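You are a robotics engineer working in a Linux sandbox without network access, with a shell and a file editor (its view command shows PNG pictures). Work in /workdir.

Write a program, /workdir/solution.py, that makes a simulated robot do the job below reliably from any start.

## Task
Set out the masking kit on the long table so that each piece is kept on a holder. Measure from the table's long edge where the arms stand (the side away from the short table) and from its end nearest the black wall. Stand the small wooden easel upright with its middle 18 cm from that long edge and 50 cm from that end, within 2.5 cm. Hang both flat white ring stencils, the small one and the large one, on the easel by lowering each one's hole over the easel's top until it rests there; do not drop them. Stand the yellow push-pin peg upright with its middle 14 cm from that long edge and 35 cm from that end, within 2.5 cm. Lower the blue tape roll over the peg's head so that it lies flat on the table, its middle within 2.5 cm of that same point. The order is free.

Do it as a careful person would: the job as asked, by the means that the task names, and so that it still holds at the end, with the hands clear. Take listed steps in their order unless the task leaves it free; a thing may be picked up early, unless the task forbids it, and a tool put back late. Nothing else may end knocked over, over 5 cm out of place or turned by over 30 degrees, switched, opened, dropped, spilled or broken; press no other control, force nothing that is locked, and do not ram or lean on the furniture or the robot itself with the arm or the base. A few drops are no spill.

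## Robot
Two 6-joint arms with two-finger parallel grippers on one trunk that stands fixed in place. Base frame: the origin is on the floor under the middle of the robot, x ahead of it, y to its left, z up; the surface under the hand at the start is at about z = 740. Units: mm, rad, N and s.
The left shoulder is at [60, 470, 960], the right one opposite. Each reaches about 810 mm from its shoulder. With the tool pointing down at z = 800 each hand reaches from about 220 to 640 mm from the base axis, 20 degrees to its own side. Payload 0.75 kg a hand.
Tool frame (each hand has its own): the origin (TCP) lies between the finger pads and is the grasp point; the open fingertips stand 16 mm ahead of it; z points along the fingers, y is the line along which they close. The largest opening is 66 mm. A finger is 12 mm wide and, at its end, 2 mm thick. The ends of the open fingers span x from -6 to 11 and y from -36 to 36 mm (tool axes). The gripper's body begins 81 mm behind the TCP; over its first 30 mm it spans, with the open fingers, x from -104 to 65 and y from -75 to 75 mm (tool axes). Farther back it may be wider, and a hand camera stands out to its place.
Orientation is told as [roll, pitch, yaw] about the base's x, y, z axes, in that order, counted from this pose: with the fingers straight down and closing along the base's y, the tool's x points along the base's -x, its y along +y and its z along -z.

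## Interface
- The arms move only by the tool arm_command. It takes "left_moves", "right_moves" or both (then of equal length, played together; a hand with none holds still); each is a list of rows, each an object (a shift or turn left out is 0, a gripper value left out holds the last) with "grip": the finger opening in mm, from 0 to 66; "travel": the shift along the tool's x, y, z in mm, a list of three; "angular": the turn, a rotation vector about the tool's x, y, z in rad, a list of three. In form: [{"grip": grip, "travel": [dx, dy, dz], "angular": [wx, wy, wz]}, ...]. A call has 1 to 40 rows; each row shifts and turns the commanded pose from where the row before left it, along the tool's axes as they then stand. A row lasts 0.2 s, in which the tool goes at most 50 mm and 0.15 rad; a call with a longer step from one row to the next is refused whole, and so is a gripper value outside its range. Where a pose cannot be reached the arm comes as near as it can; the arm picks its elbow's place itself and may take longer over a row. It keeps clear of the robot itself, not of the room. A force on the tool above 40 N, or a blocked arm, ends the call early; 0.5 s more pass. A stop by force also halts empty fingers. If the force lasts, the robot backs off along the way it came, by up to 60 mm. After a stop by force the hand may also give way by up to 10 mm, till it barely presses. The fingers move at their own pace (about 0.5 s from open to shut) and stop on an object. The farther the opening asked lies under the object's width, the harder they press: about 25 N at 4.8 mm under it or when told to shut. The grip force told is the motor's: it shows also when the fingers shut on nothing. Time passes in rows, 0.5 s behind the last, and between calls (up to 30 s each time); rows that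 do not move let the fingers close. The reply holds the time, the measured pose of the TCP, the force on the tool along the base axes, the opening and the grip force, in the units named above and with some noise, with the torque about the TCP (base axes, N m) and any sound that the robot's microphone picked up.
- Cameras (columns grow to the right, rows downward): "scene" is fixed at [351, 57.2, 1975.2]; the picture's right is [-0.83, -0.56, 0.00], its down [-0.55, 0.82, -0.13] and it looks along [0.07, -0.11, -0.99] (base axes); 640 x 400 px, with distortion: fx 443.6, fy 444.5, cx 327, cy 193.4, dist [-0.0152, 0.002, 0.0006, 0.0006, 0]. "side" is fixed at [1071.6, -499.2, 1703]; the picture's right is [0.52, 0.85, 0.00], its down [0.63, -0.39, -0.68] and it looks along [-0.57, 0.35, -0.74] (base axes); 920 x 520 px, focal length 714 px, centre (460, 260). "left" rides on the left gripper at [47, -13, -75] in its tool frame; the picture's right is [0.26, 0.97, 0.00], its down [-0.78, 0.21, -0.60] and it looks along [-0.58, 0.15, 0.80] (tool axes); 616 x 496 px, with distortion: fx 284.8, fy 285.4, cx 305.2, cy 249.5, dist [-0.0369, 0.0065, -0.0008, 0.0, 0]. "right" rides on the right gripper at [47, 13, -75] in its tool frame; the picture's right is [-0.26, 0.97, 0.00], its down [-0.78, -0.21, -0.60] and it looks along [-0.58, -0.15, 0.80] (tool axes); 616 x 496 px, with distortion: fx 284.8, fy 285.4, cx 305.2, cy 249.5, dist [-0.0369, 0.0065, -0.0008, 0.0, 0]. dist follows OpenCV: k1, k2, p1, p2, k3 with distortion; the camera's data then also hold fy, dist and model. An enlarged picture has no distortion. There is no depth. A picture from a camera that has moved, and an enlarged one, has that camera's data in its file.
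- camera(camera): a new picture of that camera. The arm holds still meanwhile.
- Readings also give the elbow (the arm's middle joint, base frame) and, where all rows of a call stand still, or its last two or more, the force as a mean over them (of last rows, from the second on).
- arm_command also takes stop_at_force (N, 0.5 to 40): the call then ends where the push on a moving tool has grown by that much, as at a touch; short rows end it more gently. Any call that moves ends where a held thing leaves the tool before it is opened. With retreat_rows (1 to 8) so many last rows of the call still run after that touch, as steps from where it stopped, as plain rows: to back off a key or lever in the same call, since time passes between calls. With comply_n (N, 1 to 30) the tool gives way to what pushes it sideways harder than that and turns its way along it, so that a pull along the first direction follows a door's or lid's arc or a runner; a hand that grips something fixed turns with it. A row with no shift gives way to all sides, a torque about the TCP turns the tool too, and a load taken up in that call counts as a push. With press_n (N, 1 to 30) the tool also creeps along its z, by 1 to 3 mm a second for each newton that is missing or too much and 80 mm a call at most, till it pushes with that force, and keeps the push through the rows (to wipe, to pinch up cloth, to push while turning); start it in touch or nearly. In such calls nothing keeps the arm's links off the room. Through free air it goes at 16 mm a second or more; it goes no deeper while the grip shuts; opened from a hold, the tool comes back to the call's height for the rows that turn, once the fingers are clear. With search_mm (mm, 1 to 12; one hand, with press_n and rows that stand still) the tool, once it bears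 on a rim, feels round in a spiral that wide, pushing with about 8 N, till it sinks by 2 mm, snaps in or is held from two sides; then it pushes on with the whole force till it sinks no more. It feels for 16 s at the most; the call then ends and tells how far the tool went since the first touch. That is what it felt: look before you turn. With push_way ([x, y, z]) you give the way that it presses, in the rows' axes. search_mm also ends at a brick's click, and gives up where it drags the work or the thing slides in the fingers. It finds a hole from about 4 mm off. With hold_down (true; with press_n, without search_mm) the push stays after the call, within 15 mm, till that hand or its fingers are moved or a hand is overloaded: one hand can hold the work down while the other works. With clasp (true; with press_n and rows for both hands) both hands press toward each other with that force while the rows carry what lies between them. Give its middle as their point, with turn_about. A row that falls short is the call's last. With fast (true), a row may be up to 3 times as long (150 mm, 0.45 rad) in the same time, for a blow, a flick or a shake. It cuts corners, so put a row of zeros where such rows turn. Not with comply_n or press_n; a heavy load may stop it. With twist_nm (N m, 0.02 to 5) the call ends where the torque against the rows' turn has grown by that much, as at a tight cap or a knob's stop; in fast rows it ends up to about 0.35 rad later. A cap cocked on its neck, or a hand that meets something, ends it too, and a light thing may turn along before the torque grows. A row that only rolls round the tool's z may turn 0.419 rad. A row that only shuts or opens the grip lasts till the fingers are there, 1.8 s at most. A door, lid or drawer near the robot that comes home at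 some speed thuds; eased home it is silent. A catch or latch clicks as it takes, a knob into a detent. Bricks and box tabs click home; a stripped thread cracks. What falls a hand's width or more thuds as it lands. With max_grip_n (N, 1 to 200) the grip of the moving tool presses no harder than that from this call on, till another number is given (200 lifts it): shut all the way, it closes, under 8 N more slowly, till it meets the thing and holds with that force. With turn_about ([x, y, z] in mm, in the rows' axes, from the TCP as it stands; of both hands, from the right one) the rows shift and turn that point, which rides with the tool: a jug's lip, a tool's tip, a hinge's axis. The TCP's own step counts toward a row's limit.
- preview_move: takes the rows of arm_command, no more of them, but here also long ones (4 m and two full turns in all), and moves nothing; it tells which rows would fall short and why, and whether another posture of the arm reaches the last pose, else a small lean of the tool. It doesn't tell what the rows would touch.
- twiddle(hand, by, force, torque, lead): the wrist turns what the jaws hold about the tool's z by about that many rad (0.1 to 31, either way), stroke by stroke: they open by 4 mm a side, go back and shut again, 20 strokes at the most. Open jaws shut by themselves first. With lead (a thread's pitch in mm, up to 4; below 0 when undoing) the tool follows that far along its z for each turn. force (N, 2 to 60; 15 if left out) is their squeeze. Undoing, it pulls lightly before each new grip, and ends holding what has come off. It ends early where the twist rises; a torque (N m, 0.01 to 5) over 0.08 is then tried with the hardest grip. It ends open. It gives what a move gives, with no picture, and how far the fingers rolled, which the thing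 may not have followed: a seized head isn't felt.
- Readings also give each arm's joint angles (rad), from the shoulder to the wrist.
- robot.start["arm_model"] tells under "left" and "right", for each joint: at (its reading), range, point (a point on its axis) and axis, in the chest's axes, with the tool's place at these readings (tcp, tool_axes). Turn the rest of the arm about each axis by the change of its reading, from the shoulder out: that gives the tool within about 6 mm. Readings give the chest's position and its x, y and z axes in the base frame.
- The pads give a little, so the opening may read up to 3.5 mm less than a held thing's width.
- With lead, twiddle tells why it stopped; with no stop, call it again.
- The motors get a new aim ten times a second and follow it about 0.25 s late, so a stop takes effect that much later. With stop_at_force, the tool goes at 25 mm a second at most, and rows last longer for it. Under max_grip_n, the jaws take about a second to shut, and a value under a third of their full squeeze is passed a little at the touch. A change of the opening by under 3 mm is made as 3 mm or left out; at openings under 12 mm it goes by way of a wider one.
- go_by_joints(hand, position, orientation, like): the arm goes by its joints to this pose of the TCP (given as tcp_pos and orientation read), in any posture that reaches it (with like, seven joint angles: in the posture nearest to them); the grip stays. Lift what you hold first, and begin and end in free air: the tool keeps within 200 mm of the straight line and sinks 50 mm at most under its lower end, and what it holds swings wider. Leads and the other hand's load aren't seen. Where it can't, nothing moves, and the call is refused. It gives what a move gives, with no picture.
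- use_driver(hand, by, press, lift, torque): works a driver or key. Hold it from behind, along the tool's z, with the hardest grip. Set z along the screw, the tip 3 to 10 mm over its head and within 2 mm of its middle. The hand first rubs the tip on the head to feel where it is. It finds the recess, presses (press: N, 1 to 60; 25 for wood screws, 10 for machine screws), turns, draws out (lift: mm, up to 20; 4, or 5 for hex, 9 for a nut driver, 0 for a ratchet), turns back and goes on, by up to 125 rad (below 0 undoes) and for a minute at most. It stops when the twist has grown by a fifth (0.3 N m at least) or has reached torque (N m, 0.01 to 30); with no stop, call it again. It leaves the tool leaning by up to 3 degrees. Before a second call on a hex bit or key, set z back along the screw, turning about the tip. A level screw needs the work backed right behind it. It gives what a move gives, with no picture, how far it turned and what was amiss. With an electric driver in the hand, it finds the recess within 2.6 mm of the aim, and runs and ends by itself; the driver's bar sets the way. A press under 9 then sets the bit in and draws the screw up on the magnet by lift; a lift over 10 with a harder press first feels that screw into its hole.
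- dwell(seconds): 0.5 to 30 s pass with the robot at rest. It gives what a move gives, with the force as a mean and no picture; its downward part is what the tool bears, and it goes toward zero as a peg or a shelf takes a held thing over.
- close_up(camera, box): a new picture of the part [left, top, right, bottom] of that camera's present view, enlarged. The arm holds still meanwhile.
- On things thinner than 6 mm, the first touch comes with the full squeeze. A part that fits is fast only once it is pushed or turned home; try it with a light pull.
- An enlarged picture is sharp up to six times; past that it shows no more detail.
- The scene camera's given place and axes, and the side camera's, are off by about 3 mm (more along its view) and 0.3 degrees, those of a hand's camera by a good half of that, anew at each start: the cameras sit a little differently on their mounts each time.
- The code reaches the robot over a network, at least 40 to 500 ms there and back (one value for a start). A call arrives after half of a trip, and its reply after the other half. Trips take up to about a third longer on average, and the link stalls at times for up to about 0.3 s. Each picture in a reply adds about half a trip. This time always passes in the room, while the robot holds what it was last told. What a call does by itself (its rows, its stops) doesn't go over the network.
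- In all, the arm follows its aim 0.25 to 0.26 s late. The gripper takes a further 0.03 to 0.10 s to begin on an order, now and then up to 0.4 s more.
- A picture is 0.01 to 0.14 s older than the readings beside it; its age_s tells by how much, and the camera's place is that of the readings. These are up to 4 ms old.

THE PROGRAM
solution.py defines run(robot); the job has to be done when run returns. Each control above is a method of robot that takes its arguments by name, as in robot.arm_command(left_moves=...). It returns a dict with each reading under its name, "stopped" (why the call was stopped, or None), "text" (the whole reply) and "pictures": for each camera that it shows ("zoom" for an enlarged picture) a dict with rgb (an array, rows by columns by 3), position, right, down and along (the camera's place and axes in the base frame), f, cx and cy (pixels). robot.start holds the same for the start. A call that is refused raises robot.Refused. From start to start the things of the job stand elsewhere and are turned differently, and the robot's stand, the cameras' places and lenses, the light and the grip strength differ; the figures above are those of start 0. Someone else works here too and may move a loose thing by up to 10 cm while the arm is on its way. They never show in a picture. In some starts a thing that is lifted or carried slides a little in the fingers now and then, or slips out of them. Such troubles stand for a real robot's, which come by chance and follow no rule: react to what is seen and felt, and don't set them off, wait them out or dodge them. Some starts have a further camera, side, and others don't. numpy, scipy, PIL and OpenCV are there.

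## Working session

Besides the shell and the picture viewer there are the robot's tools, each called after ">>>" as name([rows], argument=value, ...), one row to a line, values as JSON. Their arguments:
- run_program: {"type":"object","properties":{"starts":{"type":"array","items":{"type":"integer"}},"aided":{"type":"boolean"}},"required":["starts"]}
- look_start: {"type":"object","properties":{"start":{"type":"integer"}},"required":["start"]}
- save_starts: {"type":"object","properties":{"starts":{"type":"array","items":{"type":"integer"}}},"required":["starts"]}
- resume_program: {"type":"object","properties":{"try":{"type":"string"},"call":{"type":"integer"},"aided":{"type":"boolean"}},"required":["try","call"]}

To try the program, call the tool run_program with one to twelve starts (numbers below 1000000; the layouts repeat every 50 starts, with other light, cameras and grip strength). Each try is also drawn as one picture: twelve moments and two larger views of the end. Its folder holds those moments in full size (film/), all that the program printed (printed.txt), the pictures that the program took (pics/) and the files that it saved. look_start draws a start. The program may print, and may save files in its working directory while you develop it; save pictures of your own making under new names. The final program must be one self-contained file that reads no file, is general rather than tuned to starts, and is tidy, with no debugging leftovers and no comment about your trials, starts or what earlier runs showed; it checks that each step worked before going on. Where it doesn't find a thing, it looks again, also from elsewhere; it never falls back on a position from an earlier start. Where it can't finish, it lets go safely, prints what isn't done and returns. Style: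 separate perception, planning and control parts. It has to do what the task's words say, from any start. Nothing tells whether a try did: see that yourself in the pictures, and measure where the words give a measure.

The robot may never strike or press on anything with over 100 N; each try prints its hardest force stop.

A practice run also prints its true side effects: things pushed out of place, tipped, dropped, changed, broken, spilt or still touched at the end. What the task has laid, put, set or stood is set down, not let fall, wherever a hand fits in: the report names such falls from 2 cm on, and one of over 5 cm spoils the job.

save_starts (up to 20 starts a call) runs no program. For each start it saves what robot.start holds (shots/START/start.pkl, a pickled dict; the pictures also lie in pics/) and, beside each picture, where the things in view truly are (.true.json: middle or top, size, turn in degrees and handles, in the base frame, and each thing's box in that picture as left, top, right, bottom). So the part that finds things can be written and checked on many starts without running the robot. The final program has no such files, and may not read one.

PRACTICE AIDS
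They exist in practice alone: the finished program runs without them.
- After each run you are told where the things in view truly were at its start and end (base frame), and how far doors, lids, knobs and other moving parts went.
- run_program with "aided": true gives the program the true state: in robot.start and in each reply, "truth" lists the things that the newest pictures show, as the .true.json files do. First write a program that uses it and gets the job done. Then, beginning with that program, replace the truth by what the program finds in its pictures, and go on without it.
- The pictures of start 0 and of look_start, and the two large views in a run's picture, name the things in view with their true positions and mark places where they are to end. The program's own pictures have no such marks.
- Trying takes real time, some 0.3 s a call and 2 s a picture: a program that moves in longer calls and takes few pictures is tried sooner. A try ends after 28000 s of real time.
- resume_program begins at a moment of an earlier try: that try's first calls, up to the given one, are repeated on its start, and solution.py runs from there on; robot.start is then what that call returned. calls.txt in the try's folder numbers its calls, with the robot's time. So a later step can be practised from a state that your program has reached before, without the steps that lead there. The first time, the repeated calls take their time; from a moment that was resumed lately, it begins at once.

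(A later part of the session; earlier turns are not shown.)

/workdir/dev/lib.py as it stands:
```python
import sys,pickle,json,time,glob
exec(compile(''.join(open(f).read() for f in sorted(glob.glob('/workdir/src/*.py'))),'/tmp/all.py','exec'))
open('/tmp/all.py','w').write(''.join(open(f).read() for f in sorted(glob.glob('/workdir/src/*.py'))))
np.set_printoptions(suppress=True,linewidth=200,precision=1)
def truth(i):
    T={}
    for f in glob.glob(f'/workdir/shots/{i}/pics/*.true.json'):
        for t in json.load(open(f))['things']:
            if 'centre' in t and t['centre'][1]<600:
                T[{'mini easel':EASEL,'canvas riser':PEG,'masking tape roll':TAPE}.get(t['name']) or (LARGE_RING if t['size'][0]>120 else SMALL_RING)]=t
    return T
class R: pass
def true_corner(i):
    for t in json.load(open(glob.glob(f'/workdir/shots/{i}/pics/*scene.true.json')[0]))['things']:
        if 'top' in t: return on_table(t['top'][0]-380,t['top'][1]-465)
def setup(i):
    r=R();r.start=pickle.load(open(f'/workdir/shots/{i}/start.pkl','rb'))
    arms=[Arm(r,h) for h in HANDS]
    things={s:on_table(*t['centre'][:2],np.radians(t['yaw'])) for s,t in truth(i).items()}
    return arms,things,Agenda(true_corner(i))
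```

```bash
cd /workdir; for d in runs/007_start2 runs/008_start{0,1,3,4,5,6,7,8}; do echo == $d; grep -E "PUT|SETBACK|STOPPED|PLAN" $d/log.txt | cut -c1-170; grep truth $d/log.txt | tail -1 | cut -c1-250;  done; ls runs/008_start0 | head -20; tail -5 runs/008_start0/calls.txt
```

```text
== runs/007_start2
[ 108.2] PLAN easel ('left', 30, 0.0, 'lean 0', '[392.7 146.7   0. ] yaw -75 tilt 0.2')
[ 158.7] SETBACK the easel is no longer where it was
[ 168.8] PLAN easel ('left', 30, 0.0, 'lean 0', '[392.7 146.7   0. ] yaw -75 tilt 0.2')
[ 195.2] SETBACK the easel is no longer where it was
[ 205.2] PLAN easel ('left', 30, 0.0, 'lean 0', '[392.7 146.7   0. ] yaw -75 tilt 0.2')
[ 234.3] SETBACK the easel is no longer where it was
[ 244.2] PLAN easel ('left', 30, 0.0, 'lean 0', '[392.7 146.7   0. ] yaw -75 tilt 0.2')
[ 271.9] SETBACK the easel is no longer where it was
[ 281.9] PLAN easel ('left', 30, 0.0, 'lean 0', '[392.7 146.7   0. ] yaw -75 tilt 0.2')
[ 314.2] SETBACK the easel is no longer where it was
[ 324.2] PLAN easel ('left', 30, 0.0, 'lean 0', '[392.7 146.7   0. ] yaw -75 tilt 0.2')
[ 355.5] SETBACK the easel is no longer where it was
[ 365.5] PLAN easel ('left', 30, 0.0, 'lean 0', '[392.7 146.7   0. ] yaw -75 tilt 0.2')
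[ 396.5] SETBACK the easel is no longer where it was
[ 406.1] PLAN easel ('left', 30, 0.0, 'lean 0', '[392.7 146.7   0. ] yaw -75 tilt 0.2')
[ 434.7] SETBACK the easel is no longer where it was
[ 444.6] PLAN easel ('left', 30, 0.0, 'lean 0', '[392.7 146.7   0. ] yaw -75 tilt 0.2')
[ 476.8] SETBACK the easel is no longer where it was
[ 487.1] PLAN easel ('left', 30, 0.0, 'lean 0', '[392.7 146.7   0. ] yaw -75 tilt 0.2')
[ 512.3] SETBACK the easel is no longer where it was
[ 522.4] PLAN easel ('left', 30, 0.0, 'lean 0', '[392.7 146.7   0. ] yaw -75 tilt 0.2')
[ 550.0] SETBACK the easel is no longer where it was
[ 560.1] PLAN easel ('left', 30, 0.0, 'lean 0', '[392.7 146.7   0. ] yaw -75 tilt 0.2')
[ 618.0] PUT easel [415.7  81.9   0. ] yaw -90 tilt 0.0
[ 621.3] PLAN peg ('right', 22, 1.8, 'lean 35', '[537.    1.3  -0.1] yaw -120 tilt 0.2')
[ 680.9] PUT peg [376.6 -68.4   0. ] yaw -90 tilt 0.0
[ 684.0] PLAN tape roll ('right', 13.0, 0.0, 'lean 0', '[ 289.5 -128.    -0. ] yaw -30 tilt 0.1')
[ 737.1] PUT tape roll [380.  -74.7   0. ] yaw -60 tilt 0.0
[ 740.3] PLAN large ring ('left', 20.0, 0.0, 'lean 0', '[271.9 302.5  -0.6] yaw -30 tilt 0.1')
[ 807.1] PUT large ring [417.2  85.9  43.8] yaw 45 tilt 24.0
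[ 810.0] PLAN small ring ('left', 20.0, 0.0, 'lean 0', '[267.5 154.   -0.2] yaw -60 tilt 0.1')
[ 844.5] STOPPED stopped in row 1 (left hand): the force on the tool passed its limit at 40 N (the readings are from after the stop); the commanded pose is now the measur
[ 844.5] SETBACK the left arm stopped: stopped in row 1 (left hand): the force on the tool passed its limit at 40 N (the readings are from after the stop); the commanded 
[ 848.7]     truth mini e[405.0, 93.0, 810.0] y-88.0 t0 circle[262.0, 163.0, 742.0] y175.0 t0 circle[404.0, 92.0, 776.0] y-110.0 t11 canvas[368.0, -63.0, 755.0] y-149.0 t0 maskin[370.0, -69.0, 752.0] y-79.0 t0
== runs/008_start0
[  45.3] PLAN easel ('left', 7.6, 1.2, 'lean 50', '[567.1  64.7  -0.1] yaw 147 tilt 0.4')
[  79.8] PUT easel [414.7  28.    0. ] yaw 120 tilt 0.0
[  82.4] PLAN peg ('right', 22, 0.0, 'lean 0', '[ 616.1 -341.1   -0.1] yaw -75 tilt 0.2')
[ 114.3] PUT peg [ 374.7 -122.     0. ] yaw -15 tilt 0.0
[ 117.2] PLAN tape roll ('right', 13.0, 0.0, 'lean 0', '[ 471.2 -357.4    0.2] yaw -150 tilt 0.1')
[ 152.7] PUT tape roll [ 375.9 -130.     0. ] yaw -90 tilt 0.0
[ 155.5] PLAN large ring ('left', 20.0, 2.0, 'lean 30', '[271.8 252.   -0.7] yaw -105 tilt 0.2')
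[ 200.3] PUT large ring [412.1  33.   42.9] yaw 150 tilt 8.0
[ 203.7] PLAN small ring ('left', 20.0, 0.0, 'lean 0', '[266.4 103.2  -0.4] yaw -15 tilt 0.0')
[ 250.1] PUT small ring [417.3  36.5  81.6] yaw 45 tilt 16.0
[ 252.8]     truth mini e[404.0, 41.0, 810.0] y121.0 t0 circle[411.0, 45.0, 818.0] y-117.0 t13 circle[406.0, 42.0, 775.0] y64.0 t9 canvas[370.0, -116.0, 755.0] y-140.0 t0 maskin[374.0, -122.0, 752.0] y144.0 t0
== runs/008_start1
[  46.6] PLAN easel ('left', 7.6, 1.5, 'lean 35', '[597.  139.6   0. ] yaw -159 tilt 0.3')
[  60.3] SETBACK the easel is no longer where it was
[  68.6] PLAN easel ('left', 7.6, 1.5, 'lean 35', '[604.   50.1   0. ] yaw -157 tilt 0.2')
[ 104.9] PUT easel [501.1  52.5   0. ] yaw -150 tilt 0.0
[ 108.0] PLAN peg ('right', 22, 0.0, 'lean 0', '[ 543.6 -252.8   -0.1] yaw -135 tilt 0.2')
[ 138.6] PUT peg [461.5 -97.6   0. ] yaw -105 tilt 0.0
[ 141.6] PLAN tape roll ('right', 13.0, 0.0, 'lean 0', '[ 404.  -356.4   -0.1] yaw 135 tilt 0.1')
[ 181.7] PUT tape roll [454.7 -98.5   0. ] yaw -165 tilt 0.0
[ 184.6] PLAN large ring ('left', 20.0, 2.0, 'lean 30', '[355.1 272.9  -0. ] yaw -60 tilt 0.1')
[ 235.2] PUT large ring [500.3  51.5  43.3] yaw -120 tilt 8.0
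[ 238.5] PLAN small ring ('left', 20.0, 0.0, 'lean 0', '[350.4 123.9  -0.1] yaw 90 tilt 0.1')
[ 281.2] PUT small ring [499.5  57.2  82. ] yaw 120 tilt 16.0
[ 284.4]     truth mini e[512.0, 38.0, 810.0] y-148.0 t0 circle[509.0, 43.0, 818.0] y-150.0 t8 circle[511.0, 39.0, 775.0] y118.0 t9 canvas[468.0, -109.0, 755.0] y-81.0 t0 maskin[465.0, -111.0, 752.0] y14.0 t0
== runs/008_start3
[  47.7] PLAN easel ('right', 7.6, 2.2, 'lean 50', '[529.2 -35.5   0. ] yaw -160 tilt 0.3')
[  85.4] PUT easel [ 463.4 -169.9    0. ] yaw 165 tilt 0.0
[  88.8] PLAN peg ('right', 22, 0.0, 'lean 0', '[ 418.7 -272.7   -0.1] yaw -0 tilt 0.2')
[ 120.3] PUT peg [ 423.4 -319.9    0. ] yaw -15 tilt 0.0
[ 122.8] PLAN tape roll ('right', 13.0, 0.0, 'lean 0', '[ 512.6 -366.2   -0.1] yaw -135 tilt 0.2')
[ 158.7] PUT tape roll [ 418.4 -321.3    0. ] yaw -135 tilt 0.0
[ 160.9] PLAN large ring ('left', 20.0, 2.0, 'lean 30', '[317.6 258.1  -0.9] yaw 135 tilt 0.3')
[ 216.5] PUT large ring [ 455.3 -156.7   55.7] yaw 165 tilt 24.0
[ 219.7] PLAN small ring ('right', 20.0, 1.0, 'lean 15', '[312.9 109.8  -0.6] yaw -165 tilt 0.2')
[ 263.4] PUT small ring [ 465.3 -164.6   81.5] yaw 75 tilt 8.0
[ 266.4]     truth mini e[460.0, -171.0, 810.0] y166.0 t0 circle[462.0, -165.0, 818.0] y54.0 t6 circle[461.0, -169.0, 775.0] y-141.0 t9 canvas[419.0, -317.0, 755.0] y-15.0 t0 maskin[422.0, -320.0, 752.0] y-119.0 t0
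== runs/008_start4
[  43.1] PLAN easel ('left', 30, 1.0, 'lean 20', '[466.6 224.8   0. ] yaw 84 tilt 0.3')
[  78.2] PUT easel [457.7  34.5   0. ] yaw 60 tilt 0.0
[  81.1] PLAN peg ('right', 22, 1.8, 'lean 35', '[557.2 -10.7  -0.1] yaw 60 tilt 0.2')
[ 116.3] PUT peg [ 417.7 -115.5    0. ] yaw 90 tilt 0.0
[ 118.8] PLAN tape roll ('right', 13.0, 0.0, 'lean 0', '[ 380.8 -327.6    0.1] yaw 165 tilt 0.2')
[ 153.2] PUT tape roll [ 414.4 -124.3    0. ] yaw -150 tilt 0.0
[ 156.1] PLAN large ring ('left', 20.0, 1.0, 'lean 15', '[312.9 258.6  -0.4] yaw 75 tilt 0.2')
[ 200.1] PUT large ring [458.9  36.5  41.3] yaw 120 tilt 24.0
[ 202.7] PLAN small ring ('left', 20.0, 0.0, 'lean 0', '[307.8 109.8  -0.3] yaw 75 tilt 0.1')
[ 244.6] PUT small ring [462.9  36.8  84. ] yaw 90 tilt 24.0
[ 247.4]     truth mini e[460.0, 36.0, 810.0] y62.0 t0 circle[465.0, 35.0, 817.0] y-162.0 t8 circle[461.0, 35.0, 776.0] y-136.0 t13 canvas[421.0, -120.0, 755.0] y-161.0 t0 maskin[418.0, -124.0, 752.0] y-60.0 t0
== runs/008_start5
[  43.6] PLAN easel ('right', 30, 1.0, 'lean 20', '[558.6 -96.4   0.2] yaw 158 tilt 0.2')
[  78.0] PUT easel [ 513.2 -176.3    0. ] yaw 150 tilt 0.0
[  80.6] PLAN peg None
[  80.6] PLAN large ring None
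[  80.6]     truth mini e[509.0, -176.0, 810.0] y150.0 t0 circle[360.0, 111.0, 742.0] y180.0 t0 circle[365.0, 260.0, 742.0] y180.0 t0 canvas[709.0, -305.0, 755.0] y-173.0 t0 maskin[513.0, -279.0, 752.0] y14.0 t0
== runs/008_start6
[  39.5] PLAN easel ('left', 7.6, 2.5, 'lean 36', '[657.3  88.5  -0.1] yaw -39 tilt 0.3')
[  78.3] PUT easel [338.2 -10.9   0. ] yaw -45 tilt 0.0
[  81.6] PLAN peg ('right', 22, 1.0, 'lean 20', '[ 564.7 -185.7   -0.1] yaw 60 tilt 0.2')
[ 111.4] PUT peg [ 297.8 -160.8    0. ] yaw 105 tilt 0.0
[ 114.2] PLAN tape roll ('right', 13.0, 0.0, 'lean 0', '[ 429.  -305.3    0. ] yaw -150 tilt 0.2')
[ 148.2] PUT tape roll [ 296.9 -165.4    0. ] yaw -105 tilt 0.0
[ 150.9] PLAN large ring ('left', 20.0, 2.0, 'lean 30', '[267.  208.3  -0.5] yaw 75 tilt 0.4')
[ 191.7] PUT large ring [340.9  -6.3  48.3] yaw 105 tilt 24.0
[ 194.3] PLAN small ring None
[ 194.3]     truth mini e[342.0, -9.0, 810.0] y-44.0 t0 circle[260.0, 61.0, 742.0] y180.0 t0 circle[341.0, -10.0, 776.0] y-163.0 t11 canvas[297.0, -159.0, 755.0] y115.0 t0 maskin[295.0, -159.0, 752.0] y-53.0 t0
== runs/008_start7
[  43.2] PLAN easel ('right', 7.6, 2.2, 'lean 50', '[583.2 -31.7   0.1] yaw 56 tilt 0.5')
[  66.5] SETBACK there is no way to carry the easel
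[  75.0] PLAN easel ('right', 7.6, 2.2, 'lean 50', '[584.5 -31.4   0.1] yaw 55 tilt 0.5')
[  97.2] STOPPED stopped in row 11 (right hand): the force on the tool passed its limit at 40 N (the readings are from after the stop); the commanded pose is now the meas
[  97.2] SETBACK the right arm stopped: stopped in row 11 (right hand): the force on the tool passed its limit at 40 N (the readings are from after the stop); the command
[ 105.1] PLAN easel ('right', 7.6, 2.2, 'lean 50', '[584.7 -28.9   0.1] yaw 55 tilt 0.5')
[ 122.1] SETBACK there is no way to carry the easel
[ 125.3] STOPPED stopped in row 4 (right hand): the force on the tool passed its limit at 40 N (the readings are from after the stop); the commanded pose is now the measu
[ 125.3] SETBACK the right arm stopped: stopped in row 4 (right hand): the force on the tool passed its limit at 40 N (the readings are from after the stop); the commande
[ 124.0]     truth mini e[585.0, -18.0, 810.0] y52.0 t0 circle[360.0, 111.0, 742.0] y180.0 t0 circle[365.0, 260.0, 742.0] y180.0 t0 canvas[542.0, -142.0, 755.0] y-72.0 t0 maskin[401.0, -268.0, 752.0] y108.0 t0
== runs/008_start8
[  43.6] PLAN easel ('left', 7.6, 1.2, 'lean 50', '[611.5  93.9   0.1] yaw -52 tilt 0.2')
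[  84.7] PUT easel [413. -24.   0.] yaw -75 tilt 0.0
[  88.0] PLAN easel ('right', 30, 1.0, 'lean 20', '[405.1 -10.3   0. ] yaw -75 tilt 0.4')
[ 114.5] PUT easel [413. -24.   0.] yaw -75 tilt 0.0
[ 117.7] PLAN peg None
[ 117.7] PLAN large ring ('left', 20.0, 0.0, 'lean 0', '[269.8 309.1  -0.9] yaw -15 tilt 0.1')
[ 167.2] PUT large ring [417.2 -21.5  43.9] yaw 60 tilt 24.0
[ 170.0] PLAN peg None
[ 170.0] PLAN small ring ('left', 20.0, 0.0, 'lean 0', '[264.4 160.6  -0.6] yaw 15 tilt 0.1')
[ 214.5] PUT small ring [413.6 -22.7  82.9] yaw 75 tilt 24.0
[ 217.3] PLAN peg None
[ 217.3]     truth mini e[416.0, -19.0, 810.0] y-74.0 t0 circle[412.0, -20.0, 818.0] y-120.0 t2 circle[416.0, -20.0, 775.0] y-105.0 t9 canvas[531.0, -138.0, 755.0] y-167.0 t0 maskin[322.0, -198.0, 752.0] y68.0 t0
calls.txt
dbg.pkl
film
film.png
fit_001_0.jpg
fit_002_0.jpg
fit_003_0.jpg
fit_004_0.jpg
fit_005_0.jpg
fit_006_0.jpg
fit_007_0.jpg
fit_008_0.jpg
fit_009_0.jpg
fit_010_0.jpg
fit_011_0.jpg
fit_012_0.jpg
fit_013_0.jpg
fit_014_0.jpg
fit_015_0.jpg
fit_016_0.jpg
188 253.0 s close_up
189 253.3 s close_up
190 253.6 s close_up
191 253.9 s close_up
192 254.3 s close_up
```

```bash
cd /workdir; python - <<'EOF'
import re,glob
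for d in sorted(glob.glob('runs/008_start*')):
    L=[l for l in open(d+'/log.txt') if 'truth' not in l and 'call ' not in l]
    cur=None
    for i,l in enumerate(L):
        m=re.search(r'PLAN (\w+ ?\w*) \(',l)
        if m: cur=m.group(1)
        m=re.search(r'fit#(\d+) (peg|easel) ',l)
        if m and 'settle' in L[i-1] and cur and not cur.startswith(m.group(2)): print(d[-6:],cur,l.strip()[:150])
EOF
```

```text
start0 tape roll [ 140.9]   fit#33 peg sup 0.00 vis 0.00 [ 375.9 -125.     0. ] yaw -15 tilt 0.0 d [0. 0. 0.] rot [0. 0. 0.]
start0 large ring [ 187.4]   fit#45 easel sup 0.99 vis 0.49 [413.3  31.7  -0. ] yaw 122 tilt 0.2 d [-0.3  0.2 -0. ] rot [ 0.1  0.1 -0.2]
start0 small ring [ 235.1]   fit#57 easel sup 0.31 vis 0.09 [403.1  29.3  -0. ] yaw 132 tilt 0.0 d [-3.7 -2.7 -0. ] rot [-0.  -0.  -1.7]
start1 tape roll [ 170.8]   fit#40 peg sup 1.00 vis 0.53 [460.3 -96.8  -0. ] yaw -105 tilt 0.0 d [ 0.8  0.4 -0. ] rot [-0. -0.  0.]
start1 large ring [ 219.8]   fit#52 easel sup 0.88 vis 0.50 [502.1  51.7   0.1] yaw -149 tilt 0.2 d [0.3 0.2 0.1] rot [-0.1 -0.2  0. ]
start1 small ring [ 269.1]   fit#64 easel sup 1.00 vis 0.18 [502.4  50.8   0. ] yaw -148 tilt 0.1 d [-0.2 -3.5  0. ] rot [ 0.1 -0.   0.9]
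start3 tape roll [ 145.8]   fit#33 peg sup 1.00 vis 0.50 [ 422.1 -317.3   -0. ] yaw -15 tilt 0.0 d [ 0.1  0.6 -0. ] rot [-0.  0.  0.]
start3 large ring [ 199.6]   fit#45 easel sup 0.81 vis 0.52 [ 464.4 -168.6    0.1] yaw 166 tilt 0.2 d [-2.8  0.   0.1] rot [-0.1  0.2 -5.9]
start3 small ring [ 252.3]   fit#57 easel sup 1.00 vis 0.07 [ 463.4 -168.4    0. ] yaw 166 tilt 0.0 d [-3.4  0.8  0. ] rot [ 0.   0.  -1.8]
start4 tape roll [ 142.9]   fit#33 peg sup 0.00 vis 0.00 [ 418.7 -121.8    0. ] yaw 90 tilt 0.0 d [0. 0. 0.] rot [0. 0. 0.]
start4 large ring [ 185.1]   fit#45 easel sup 1.00 vis 0.56 [460.5  35.    0.1] yaw 61 tilt 0.2 d [ 3.1 -0.   0.1] rot [-0.2  0.2  0.1]
start4 small ring [ 231.4]   fit#57 easel sup 1.00 vis 0.30 [460.2  35.6   0. ] yaw 60 tilt 0.1 d [-2.7  0.4  0. ] rot [-0.1  0.  -0.3]
start6 tape roll [ 135.8]   fit#33 peg sup 1.00 vis 0.50 [ 299.1 -159.9   -0. ] yaw 105 tilt 0.0 d [ 1.   0.7 -0. ] rot [ 0.  0. -0.]
start6 large ring [ 177.4]   fit#45 easel sup 0.75 vis 0.38 [343.8 -11.   -0. ] yaw -44 tilt 0.2 d [-3.1 -0.1 -0. ] rot [ 0.2 -0.1  0.1]
start8 large ring [ 151.8]   fit#33 easel sup 0.89 vis 0.48 [416.5 -24.3   0. ] yaw -75 tilt 0.1 d [-0.7  0.3  0. ] rot [ 0.1 -0.1  0.3]
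start8 small ring [ 203.3]   fit#45 easel sup 1.00 vis 0.11 [417.4 -23.8   0. ] yaw -74 tilt 0.1 d [ 2.4 -2.6  0. ] rot [0.  0.1 0.5]
```

```bash
cd /workdir; sed -n '/PLAN easel/,/PLAN peg/p' runs/008_start8/log.txt | grep -v 'call ' | cut -c1-190 | head -75; cat dev/sheet.py dev/t_plan.py
```

```text
[  43.6] PLAN easel ('left', 7.6, 1.2, 'lean 50', '[611.5  93.9   0.1] yaw -52 tilt 0.2')
[  43.6]     truth mini e[610.0, 96.0, 810.0] y-51.0 t0 circle[260.0, 161.0, 742.0] y180.0 t0 circle[265.0, 310.0, 742.0] y180.0 t0 canvas[531.0, -138.0, 755.0] y-167.0 t0 maskin[322.0, -198
[  54.4]     truth mini e[610.0, 96.0, 810.0] y-51.0 t0 circle[260.0, 161.0, 742.0] y180.0 t0 circle[265.0, 310.0, 742.0] y180.0 t0 canvas[531.0, -138.0, 755.0] y-167.0 t0 maskin[322.0, -198
[  55.8]   left reach at [524.6 104.2 128. ] err [-2.1 -0.9 -9.4] 0.8deg gap 66.0 gf 0.0 F [-9.2, 12.1, 2.5] 
[  55.8]     truth mini e[610.0, 96.0, 810.0] y-51.0 t0 circle[260.0, 161.0, 742.0] y180.0 t0 circle[265.0, 310.0, 742.0] y180.0 t0 canvas[531.0, -138.0, 755.0] y-167.0 t0 maskin[322.0, -198
[  55.8]   fit#6 easel sup 0.75 vis 0.64 [611.5  94.5   0. ] yaw -51 tilt 0.2 d [-3.   0.6  0. ] rot [0.2 0.2 0.7]
[  55.8]     truth mini e[610.0, 96.0, 810.0] y-51.0 t0 circle[260.0, 161.0, 742.0] y180.0 t0 circle[265.0, 310.0, 742.0] y180.0 t0 canvas[531.0, -138.0, 755.0] y-167.0 t0 maskin[322.0, -198
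[  58.9]   left follow at [558.6 103.7  98.4] err [ -2.3   0.7 -10.1] 0.9deg gap 24.2 gf 0.1 F [-9.7, 9.7, 4.4] 
[  58.9]     truth mini e[610.0, 96.0, 810.0] y-51.0 t0 circle[260.0, 161.0, 742.0] y180.0 t0 circle[265.0, 310.0, 742.0] y180.0 t0 canvas[531.0, -138.0, 755.0] y-167.0 t0 maskin[322.0, -198
[  59.7]   left settle at [561.1 103.5 106.8] err [ 0.2  0.5 -1.7] 0.5deg gap 24.2 gf 0.1 F [1.9, -1.3, -6.9] 
[  59.7]     truth mini e[610.0, 96.0, 810.0] y-51.0 t0 circle[260.0, 161.0, 742.0] y180.0 t0 circle[265.0, 310.0, 742.0] y180.0 t0 canvas[531.0, -138.0, 755.0] y-167.0 t0 maskin[322.0, -198
[  59.7]   fit#7 easel sup 0.80 vis 0.55 [612.9  94.7  -0.2] yaw -50 tilt 0.4 d [ 1.4  0.2 -0.2] rot [0.4 0.1 0.8]
[  59.7]     truth mini e[610.0, 96.0, 810.0] y-51.0 t0 circle[260.0, 161.0, 742.0] y180.0 t0 circle[265.0, 310.0, 742.0] y180.0 t0 canvas[531.0, -138.0, 755.0] y-167.0 t0 maskin[322.0, -198
[  62.2]   left follow at [581.4 104.6  89.4] err [ 0.   2.8 -3.1] 0.4deg gap 24.2 gf 0.1 F [-11.7, 11.7, 5.0] 
[  62.2]     truth mini e[610.0, 96.0, 810.0] y-51.0 t0 circle[260.0, 161.0, 742.0] y180.0 t0 circle[265.0, 310.0, 742.0] y180.0 t0 canvas[531.0, -138.0, 755.0] y-167.0 t0 maskin[322.0, -198
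[  63.2]     truth mini e[610.0, 96.0, 810.0] y-51.0 t0 circle[260.0, 161.0, 742.0] y180.0 t0 circle[265.0, 310.0, 742.0] y180.0 t0 canvas[531.0, -138.0, 755.0] y-167.0 t0 maskin[322.0, -198
[  64.2]   left settle at [581.6 102.   91.8] err [ 0.2  0.2 -0.7] 0.4deg gap 24.2 gf 0.0 F [11.6, -12.0, -8.7] 
[  64.2]     truth mini e[610.0, 96.0, 810.0] y-51.0 t0 circle[260.0, 161.0, 742.0] y180.0 t0 circle[265.0, 310.0, 742.0] y180.0 t0 canvas[531.0, -138.0, 755.0] y-167.0 t0 maskin[322.0, -198
[  64.2]   fit#8 easel sup 0.92 vis 0.44 [613.9  94.3   0.2] yaw -50 tilt 0.2 d [-5.   2.6  0.2] rot [0.2 0.1 0.1]
[  64.2]     truth mini e[609.0, 98.0, 811.0] y-51.0 t1 circle[260.0, 161.0, 742.0] y180.0 t0 circle[265.0, 310.0, 742.0] y180.0 t0 canvas[531.0, -138.0, 755.0] y-167.0 t0 maskin[322.0, -198
[  65.7]   left set_grip at [580.9 102.4  91.9] err [-0.4  0.6 -0.6] 0.6deg gap 5.8 gf 24.0 F [3.5, -2.3, -0.8] 
[  65.7]     truth mini e[608.0, 97.0, 837.0] y-51.0 t1 circle[260.0, 161.0, 742.0] y180.0 t0 circle[265.0, 310.0, 742.0] y180.0 t0 canvas[531.0, -138.0, 755.0] y-167.0 t0 maskin[322.0, -198
[  67.5]   left follow at [580.3 102.  118.1] err [-0.7 -0.4  1.2] 0.3deg gap 5.8 gf 23.8 F [-0.3, 0.3, -8.3] 
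[  67.5]     truth mini e[608.0, 97.0, 837.0] y-51.0 t1 circle[260.0, 161.0, 742.0] y180.0 t0 circle[265.0, 310.0, 742.0] y180.0 t0 canvas[531.0, -138.0, 755.0] y-167.0 t0 maskin[322.0, -198
[  67.5]   fit#9 easel sup 0.96 vis 0.36 [622.9  91.3  23.1] yaw -53 tilt 3.1 d [10.8 -3.7 -2.7] rot [ 2.4 -2.7 -2.8]
[  67.5]     truth mini e[403.0, -16.0, 843.0] y-73.0 t3 circle[260.0, 161.0, 742.0] y180.0 t0 circle[265.0, 310.0, 742.0] y180.0 t0 canvas[531.0, -138.0, 755.0] y-167.0 t0 maskin[322.0, -19
[  71.4]   left follow at [381.5  -2.3 126.5] err [-1.4 -0.8  1. ] 0.5deg gap 5.8 gf 24.3 F [7.1, -15.4, -7.2] 
[  71.4]     truth mini e[403.0, -16.0, 842.0] y-73.0 t3 circle[260.0, 161.0, 742.0] y180.0 t0 circle[265.0, 310.0, 742.0] y180.0 t0 canvas[531.0, -138.0, 755.0] y-167.0 t0 maskin[322.0, -19
[  71.4]   fit#10 easel sup 0.90 vis 0.38 [411.7 -25.   29.2] yaw -74 tilt 0.9 d [-0.  -0.4  0.3] rot [ 0.4 -0.9  0.9]
[  71.4]     truth mini e[403.0, -16.0, 824.0] y-74.0 t4 circle[260.0, 161.0, 742.0] y180.0 t0 circle[265.0, 310.0, 742.0] y180.0 t0 canvas[531.0, -138.0, 755.0] y-167.0 t0 maskin[322.0, -19
[  73.1]   left follow at [381.1  -1.8 108.9] err [-3.2  0.1 -1. ] 0.3deg gap 5.8 gf 24.2 F [-1.5, 2.2, 4.6] 
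[  73.1]     truth mini e[406.0, -19.0, 827.0] y-74.0 t4 circle[260.0, 161.0, 742.0] y180.0 t0 circle[265.0, 310.0, 742.0] y180.0 t0 canvas[531.0, -138.0, 755.0] y-167.0 t0 maskin[322.0, -19
[  73.9]     truth mini e[405.0, -15.0, 823.0] y-74.0 t4 circle[260.0, 161.0, 742.0] y180.0 t0 circle[265.0, 310.0, 742.0] y180.0 t0 canvas[531.0, -138.0, 755.0] y-167.0 t0 maskin[322.0, -19
[  74.8]     truth mini e[406.0, -15.0, 823.0] y-74.0 t4 circle[260.0, 161.0, 742.0] y180.0 t0 circle[265.0, 310.0, 742.0] y180.0 t0 canvas[531.0, -138.0, 755.0] y-167.0 t0 maskin[322.0, -19
[  75.6]   left settle at [384.4  -1.2 108.1] err [ 0.   0.7 -1.9] 0.5deg gap 5.8 gf 24.0 F [-4.3, 9.8, -0.3] 
[  75.6]     truth mini e[406.0, -15.0, 824.0] y-74.0 t4 circle[260.0, 161.0, 742.0] y180.0 t0 circle[265.0, 310.0, 742.0] y180.0 t0 canvas[531.0, -138.0, 755.0] y-167.0 t0 maskin[322.0, -19
[  75.6]   fit#11 easel sup 0.92 vis 0.38 [413.9 -22.9  10.4] yaw -75 tilt 0.6 d [ 0.2 -0.2 -0.1] rot [-0.   0.  -0.1]
[  75.6]     truth mini e[409.0, -19.0, 822.0] y-74.0 t3 circle[260.0, 161.0, 742.0] y180.0 t0 circle[265.0, 310.0, 742.0] y180.0 t0 canvas[531.0, -138.0, 755.0] y-167.0 t0 maskin[322.0, -19
[  77.8]   left follow at [387.1  -4.7 105.6] err [ 3.  -3.   7.5] 0.9deg gap 5.8 gf 24.0 F [0.9, -3.1, 4.2] 
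[  77.8]     truth mini e[405.0, -12.0, 812.0] y-74.0 t4 circle[260.0, 161.0, 742.0] y180.0 t0 circle[265.0, 310.0, 742.0] y180.0 t0 canvas[531.0, -138.0, 755.0] y-167.0 t0 maskin[322.0, -19
[  78.7]   left settle at [383.1   1.5  96.6] err [-0.9  3.3 -1.4] 0.5deg gap 5.8 gf 24.4 F [2.0, -2.7, 5.3] 
[  78.7]     truth mini e[403.0, -9.0, 810.0] y-74.0 t0 circle[260.0, 161.0, 742.0] y180.0 t0 circle[265.0, 310.0, 742.0] y180.0 t0 canvas[531.0, -138.0, 755.0] y-167.0 t0 maskin[322.0, -198
[  79.8]   left set_grip at [381.9   2.6  94.7] err [-2.1  4.4 -3.3] 0.6deg gap 16.8 gf 0.0 F [1.6, -3.4, 4.1] 
[  79.8]     truth mini e[403.0, -9.0, 810.0] y-74.0 t0 circle[260.0, 161.0, 742.0] y180.0 t0 circle[265.0, 310.0, 742.0] y180.0 t0 canvas[531.0, -138.0, 755.0] y-167.0 t0 maskin[322.0, -198
[  83.2]     truth mini e[403.0, -9.0, 810.0] y-74.0 t0 circle[260.0, 161.0, 742.0] y180.0 t0 circle[265.0, 310.0, 742.0] y180.0 t0 canvas[531.0, -138.0, 755.0] y-167.0 t0 maskin[322.0, -198
[  84.7] PUT easel [413. -24.   0.] yaw -75 tilt 0.0
[  84.7]     truth mini e[403.0, -9.0, 810.0] y-74.0 t0 circle[260.0, 161.0, 742.0] y180.0 t0 circle[265.0, 310.0, 742.0] y180.0 t0 canvas[531.0, -138.0, 755.0] y-167.0 t0 maskin[322.0, -198
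[  88.0]     truth mini e[403.0, -9.0, 810.0] y-74.0 t0 circle[260.0, 161.0, 742.0] y180.0 t0 circle[265.0, 310.0, 742.0] y180.0 t0 canvas[531.0, -138.0, 755.0] y-167.0 t0 maskin[322.0, -198
[  88.0]   fit#12 small ring sup 1.00 vis 1.00 [264.4 160.6  -0.6] yaw -0 tilt 0.1 d [-0.  -0.  -0.6] rot [ 0.1  0.  -0. ]
[  88.0]     truth mini e[403.0, -9.0, 810.0] y-74.0 t0 circle[260.0, 161.0, 742.0] y180.0 t0 circle[265.0, 310.0, 742.0] y180.0 t0 canvas[531.0, -138.0, 755.0] y-167.0 t0 maskin[322.0, -198
[  88.0]   fit#13 large ring sup 0.98 vis 1.00 [269.8 309.1  -0.9] yaw -0 tilt 0.1 d [-0.   0.  -0.9] rot [-0.   0.1 -0. ]
[  88.0]     truth mini e[403.0, -9.0, 810.0] y-74.0 t0 circle[260.0, 161.0, 742.0] y180.0 t0 circle[265.0, 310.0, 742.0] y180.0 t0 canvas[531.0, -138.0, 755.0] y-167.0 t0 maskin[322.0, -198
[  88.0]   fit#14 tape roll sup 0.82 vis 1.00 [ 325.8 -198.    -0. ] yaw -0 tilt 0.2 d [-0. -0. -0.] rot [-0.2 -0.   0. ]
[  88.0]     truth mini e[403.0, -9.0, 810.0] y-74.0 t0 circle[260.0, 161.0, 742.0] y180.0 t0 circle[265.0, 310.0, 742.0] y180.0 t0 canvas[531.0, -138.0, 755.0] y-167.0 t0 maskin[322.0, -198
[  88.0]   fit#15 peg sup 1.00 vis 1.00 [ 534.9 -139.2   -0.1] yaw 0 tilt 0.2 d [-0.1  0.1 -0.1] rot [-0.1 -0.1  0. ]
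[  88.0]     truth mini e[403.0, -9.0, 810.0] y-74.0 t0 circle[260.0, 161.0, 742.0] y180.0 t0 circle[265.0, 310.0, 742.0] y180.0 t0 canvas[531.0, -138.0, 755.0] y-167.0 t0 maskin[322.0, -198
[  88.0]   fit#16 easel sup 0.93 vis 0.75 [405.1 -10.3   0. ] yaw -75 tilt 0.4 d [1.1 1.8 0. ] rot [ 0.3 -0.2 -0. ]
[  88.0] SURVEY 
      small ring: [264.4 160.6  -0.6] yaw -0 tilt 0.1 
      large ring: [269.8 309.1  -0.9] yaw -0 tilt 0.1 
      tape roll: [ 325.8 -198.    -0. ] yaw -0 tilt 0.2 
      peg: [ 534.9 -139.2   -0.1] yaw 0 tilt 0.2 
      easel: [405.1 -10.3   0. ] yaw -75 tilt 0.4
[  88.0] PLAN easel ('right', 30, 1.0, 'lean 20', '[405.1 -10.3   0. ] yaw -75 tilt 0.4')
[  88.0]     truth mini e[403.0, -9.0, 810.0] y-74.0 t0 circle[260.0, 161.0, 742.0] y180.0 t0 circle[265.0, 310.0, 742.0] y180.0 t0 canvas[531.0, -138.0, 755.0] y-167.0 t0 maskin[322.0, -198
[  93.3]     truth mini e[403.0, -9.0, 810.0] y-74.0 t0 circle[260.0, 161.0, 742.0] y180.0 t0 circle[265.0, 310.0, 742.0] y180.0 t0 canvas[531.0, -138.0, 755.0] y-167.0 t0 maskin[322.0, -198
[  94.5]   right reach at [380.9 -16.2 197.8] err [ 0.2  0.5 -5.8] 0.5deg gap 66.0 gf 0.1 F [-3.9, -9.3, 1.4] 
[  94.5]     truth mini e[403.0, -9.0, 810.0] y-74.0 t0 circle[260.0, 161.0, 742.0] y180.0 t0 circle[265.0, 310.0, 742.0] y180.0 t0 canvas[531.0, -138.0, 755.0] y-167.0 t0 maskin[322.0, -198
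[  94.5]   fit#17 easel sup 0.89 vis 0.66 [403.3  -8.7  -0.4] yaw -73 tilt 0.3 d [ 1.3  1.5 -0.4] rot [0.1 0.2 1.8]
[  94.5]     truth mini e[403.0, -9.0, 810.0] y-74.0 t0 circle[260.0, 161.0, 742.0] y180.0 t0 circle[265.0, 310.0, 742.0] y180.0 t0 canvas[531.0, -138.0, 755.0] y-167.0 t0 maskin[322.0, -198
[  96.8]   right follow at [391.6 -14.1 150.7] err [ -2.3  -2.5 -10.6] 1.3deg gap 58.0 gf 0.0 F [-0.1, 2.0, 5.3] 
[  96.8]     truth mini e[403.0, -9.0, 810.0] y-74.0 t0 circle[260.0, 161.0, 742.0] y180.0 t0 circle[265.0, 310.0, 742.0] y180.0 t0 canvas[531.0, -138.0, 755.0] y-167.0 t0 maskin[322.0, -198
[  97.7]     truth mini e[403.0, -9.0, 810.0] y-74.0 t0 circle[260.0, 161.0, 742.0] y180.0 t0 circle[265.0, 310.0, 742.0] y180.0 t0 canvas[531.0, -138.0, 755.0] y-167.0 t0 maskin[322.0, -198
[  98.5]   right settle at [394.4 -11.5 161.7] err [0.4 0.1 0.4] 0.2deg gap 58.0 gf 0.0 F [11.8, 20.0, -1.9] 
[  98.5]     truth mini e[403.0, -9.0, 810.0] y-74.0 t0 circle[260.0, 161.0, 742.0] y180.0 t0 circle[265.0, 310.0, 742.0] y180.0 t0 canvas[531.0, -138.0, 755.0] y-167.0 t0 maskin[322.0, -198
import sys,glob,cv2,numpy as np
d=glob.glob(f'/workdir/runs/{sys.argv[1]}*')[0]
want=[]
for a in sys.argv[2:]:
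    lo,_,hi=a.partition('-');want+=range(int(lo),int(hi or lo)+1)
t=[cv2.imread(f) for n in want for f in sorted(glob.glob(f'{d}/fit_{n:03d}_*.jpg'))]
while len(t)%4: t.append(t[0]*0)
cv2.imwrite('/workdir/viz/a.png',np.vstack([np.hstack(t[i:i+4]) for i in range(0,len(t),4)]))
exec(open('/workdir/dev/lib.py').read())
if __name__=='__main__':
  for i in map(int,sys.argv[1:]):
    arms,things,ag=setup(i);print('start',i)
    for n in range(8):
        t0=time.time()
        for move in ag.moves(things):
            pl=Planner(arms,things,move);plan=pl.plan()
            if plan: break
            print('   no plan',move.shape.name)
        else: print('   undone',[s.name for s in ag.undone(things)]);break
        goal,path=pl.delivery(plan.arm,plan.hold,raised(plan.start,25))
        T0,T1=plan.start@plan.hold.frame,goal@plan.hold.frame
        k=[j for j,g in enumerate(move.goals) if g is goal or np.allclose(g,goal)][0]
        print(f'  {move.shape.name:10s} {plan.arm.hand:5s} w{plan.hold.width:4.0f} hc{plan.hold.cost:.1f} pick{pl.pick_costs(plan.arm,plan.hold,plan.start[None])[0]:.1f} put{pl.put_costs(plan.arm,plan.hold)[k]:.1f} lean {180-np.degrees(tilt_of(T0)):.0f}/{180-np.degrees(tilt_of(T1)):.0f} tilt {np.degrees(tilt_of(goal)):.0f} z {goal[2,3]-740:.0f} hmax {height_of(path,pl.load).max():.0f} n{len(path)} yaw {np.degrees(heading(goal)):.0f}',plan.arm.kin.joints(T0),plan.arm.kin.joints(T1),f'{time.time()-t0:.1f}s')
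        things[move.shape]=goal if move.shape not in RINGS else pose(place=[*things[EASEL][:2,3],740+(40 if move.shape is LARGE_RING else 78)])
```

```bash
cd /workdir; python - <<'EOF'
import cv2,numpy as np
t=[cv2.resize(cv2.imread(f'runs/008_start{s}/fit_{n:03d}_0.jpg'),None,fx=1.3,fy=1.3) for s,n in ((8,6),(8,7),(8,9),(0,6),(0,9),(4,6),(4,9),(8,17),(3,6))]
cv2.imwrite('viz/a.png',np.vstack([np.hstack(t[i:i+3]) for i in range(0,9,3)]))
EOF
```

```text
(no output)
```

View /workdir/viz/a.png

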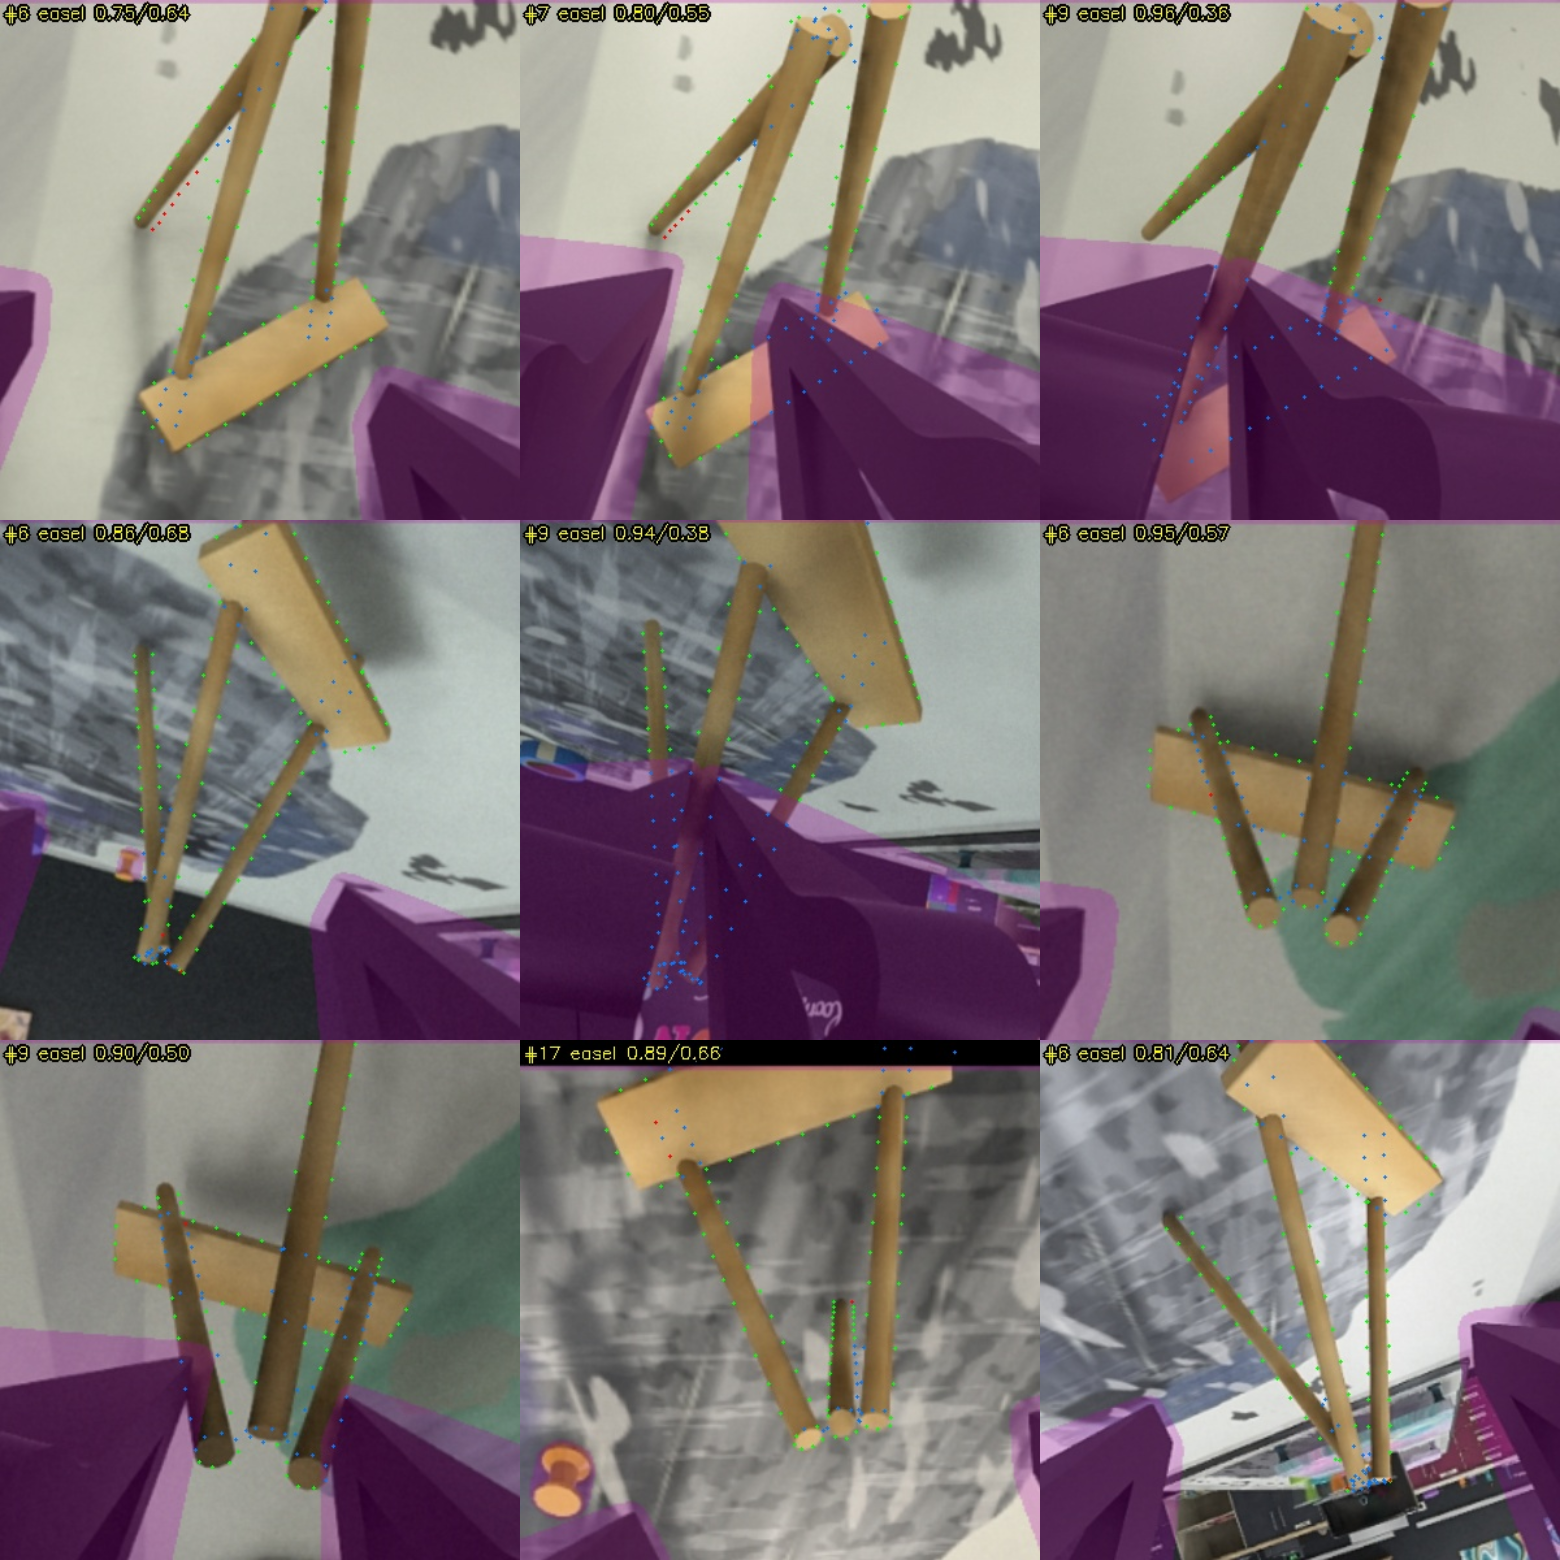

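```bash
cd /workdir; ls runs/008_start8/pics | head -60 | tr '\n' ' '; grep -n 'call ' runs/008_start8/log.txt | head -30 | tr '\n' ' '; python - <<'EOF'
import json,glob
t=json.load(open(glob.glob('/workdir/shots/0/pics/*scene.true.json')[0]))
for x in t['things']: print(x)
EOF
```

```text
000_left.json 000_left.png 000_right.json 000_right.png 000_scene.json 000_scene.png 000_side.json 000_side.png 004_zoom.json 004_zoom.png 005_zoom.json 005_zoom.png 006_zoom.json 006_zoom.png 007_zoom.json 007_zoom.png 009_left.json 009_left.png 012_left.json 012_left.png 014_left.json 014_left.png 017_left.json 017_left.png 019_left.json 019_left.png 022_left.json 022_left.png 026_right.json 026_right.png 028_right.json 028_right.png 030_right.json 030_right.png 033_right.json 033_right.png 036_right.json 036_right.png 038_right.json 038_right.png 041_scene.json 041_scene.png 042_zoom.json 042_zoom.png 043_zoom.json 043_zoom.png 044_zoom.json 044_zoom.png 045_zoom.json 045_zoom.png 046_zoom.json 046_zoom.png 050_left.json 050_left.png 054_left.json 054_left.png 058_left.json 058_left.png 062_left.json 062_left.png 4:[   5.7]     call 3 picture ['zoom'] 6:[   5.7]     call 4 picture ['zoom'] 8:[   5.7]     call 5 picture ['zoom'] 10:[   5.7]     call 6 picture ['zoom'] 13:[   8.9]     call 8 picture ['left'] 16:[  11.3]     call 10 picture ['left'] 19:[  13.8]     call 12 picture ['left'] 22:[  16.6]     call 14 picture ['left'] 25:[  19.2]     call 16 picture ['left'] 28:[  21.7]     call 18 picture ['left'] 32:[  26.9]     call 21 picture ['right'] 35:[  29.4]     call 23 picture ['right'] 38:[  31.8]     call 25 picture ['right'] 41:[  34.8]     call 27 picture ['right'] 44:[  37.5]     call 29 picture ['right'] 47:[  40.1]     call 31 picture ['right'] 53:[  43.6]     call 33 picture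 ['scene'] 55:[  43.6]     call 34 picture ['zoom'] 58:[  43.6]     call 35 picture ['zoom'] 61:[  43.6]     call 36 picture ['zoom'] 64:[  43.6]     call 37 picture ['zoom'] 67:[  43.6]     call 38 picture ['zoom'] 80:[  55.8]     call 41 picture ['left'] 87:[  59.7]     call 44 picture ['left'] 95:[  64.2]     call 48 picture ['left'] 102:[  67.5]     call 51 picture ['left'] 107:[  71.4]     call 53 picture ['left'] 116:[  75.6]     call 58 picture ['left'] 129:[  88.0]     call 65 picture ['zoom'] 132:[  88.0]     call 66 picture ['zoom'] {'name': 'mini easel', 'centre': [559.0, 72.0, 810.0], 'size': [100.0, 104.0, 144.0], 'yaw': 147.0, 'tilt': 0, 'foot_top_z': [739.0, 882.0], 'box': [235, 197, 279, 234]}
{'name': 'long table far end', 'top': [605.0, 5.0, 740.0], 'size': [840.0, 660.0], 'yaw': -90.0}
{'name': 'circle stencil', 'centre': [260.0, 111.0, 742.0], 'size': [102.0, 97.0, 4.0], 'yaw': 180.0, 'tilt': 0, 'foot_top_z': [740.0, 744.0], 'box': [325, 265, 362, 302]}
{'name': 'circle stencil', 'centre': [265.0, 260.0, 742.0], 'size': [132.0, 126.0, 4.0], 'yaw': 180.0, 'tilt': 0, 'foot_top_z': [740.0, 744.0], 'box': [290, 305, 335, 354]}
{'name': 'canvas riser', 'centre': [609.0, -330.0, 755.0], 'size': [24.0, 24.0, 30.0], 'yaw': 159.0, 'tilt': 0, 'foot_top_z': [740.0, 770.0], 'box': [324, 78, 331, 90]}
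{'name': 'masking tape roll', 'centre': [465.0, -347.0, 752.0], 'size': [92.0, 88.0, 24.0], 'yaw': 90.0, 'tilt': 0, 'foot_top_z': [740.0, 764.0], 'box': [356, 90, 389, 124]}
```

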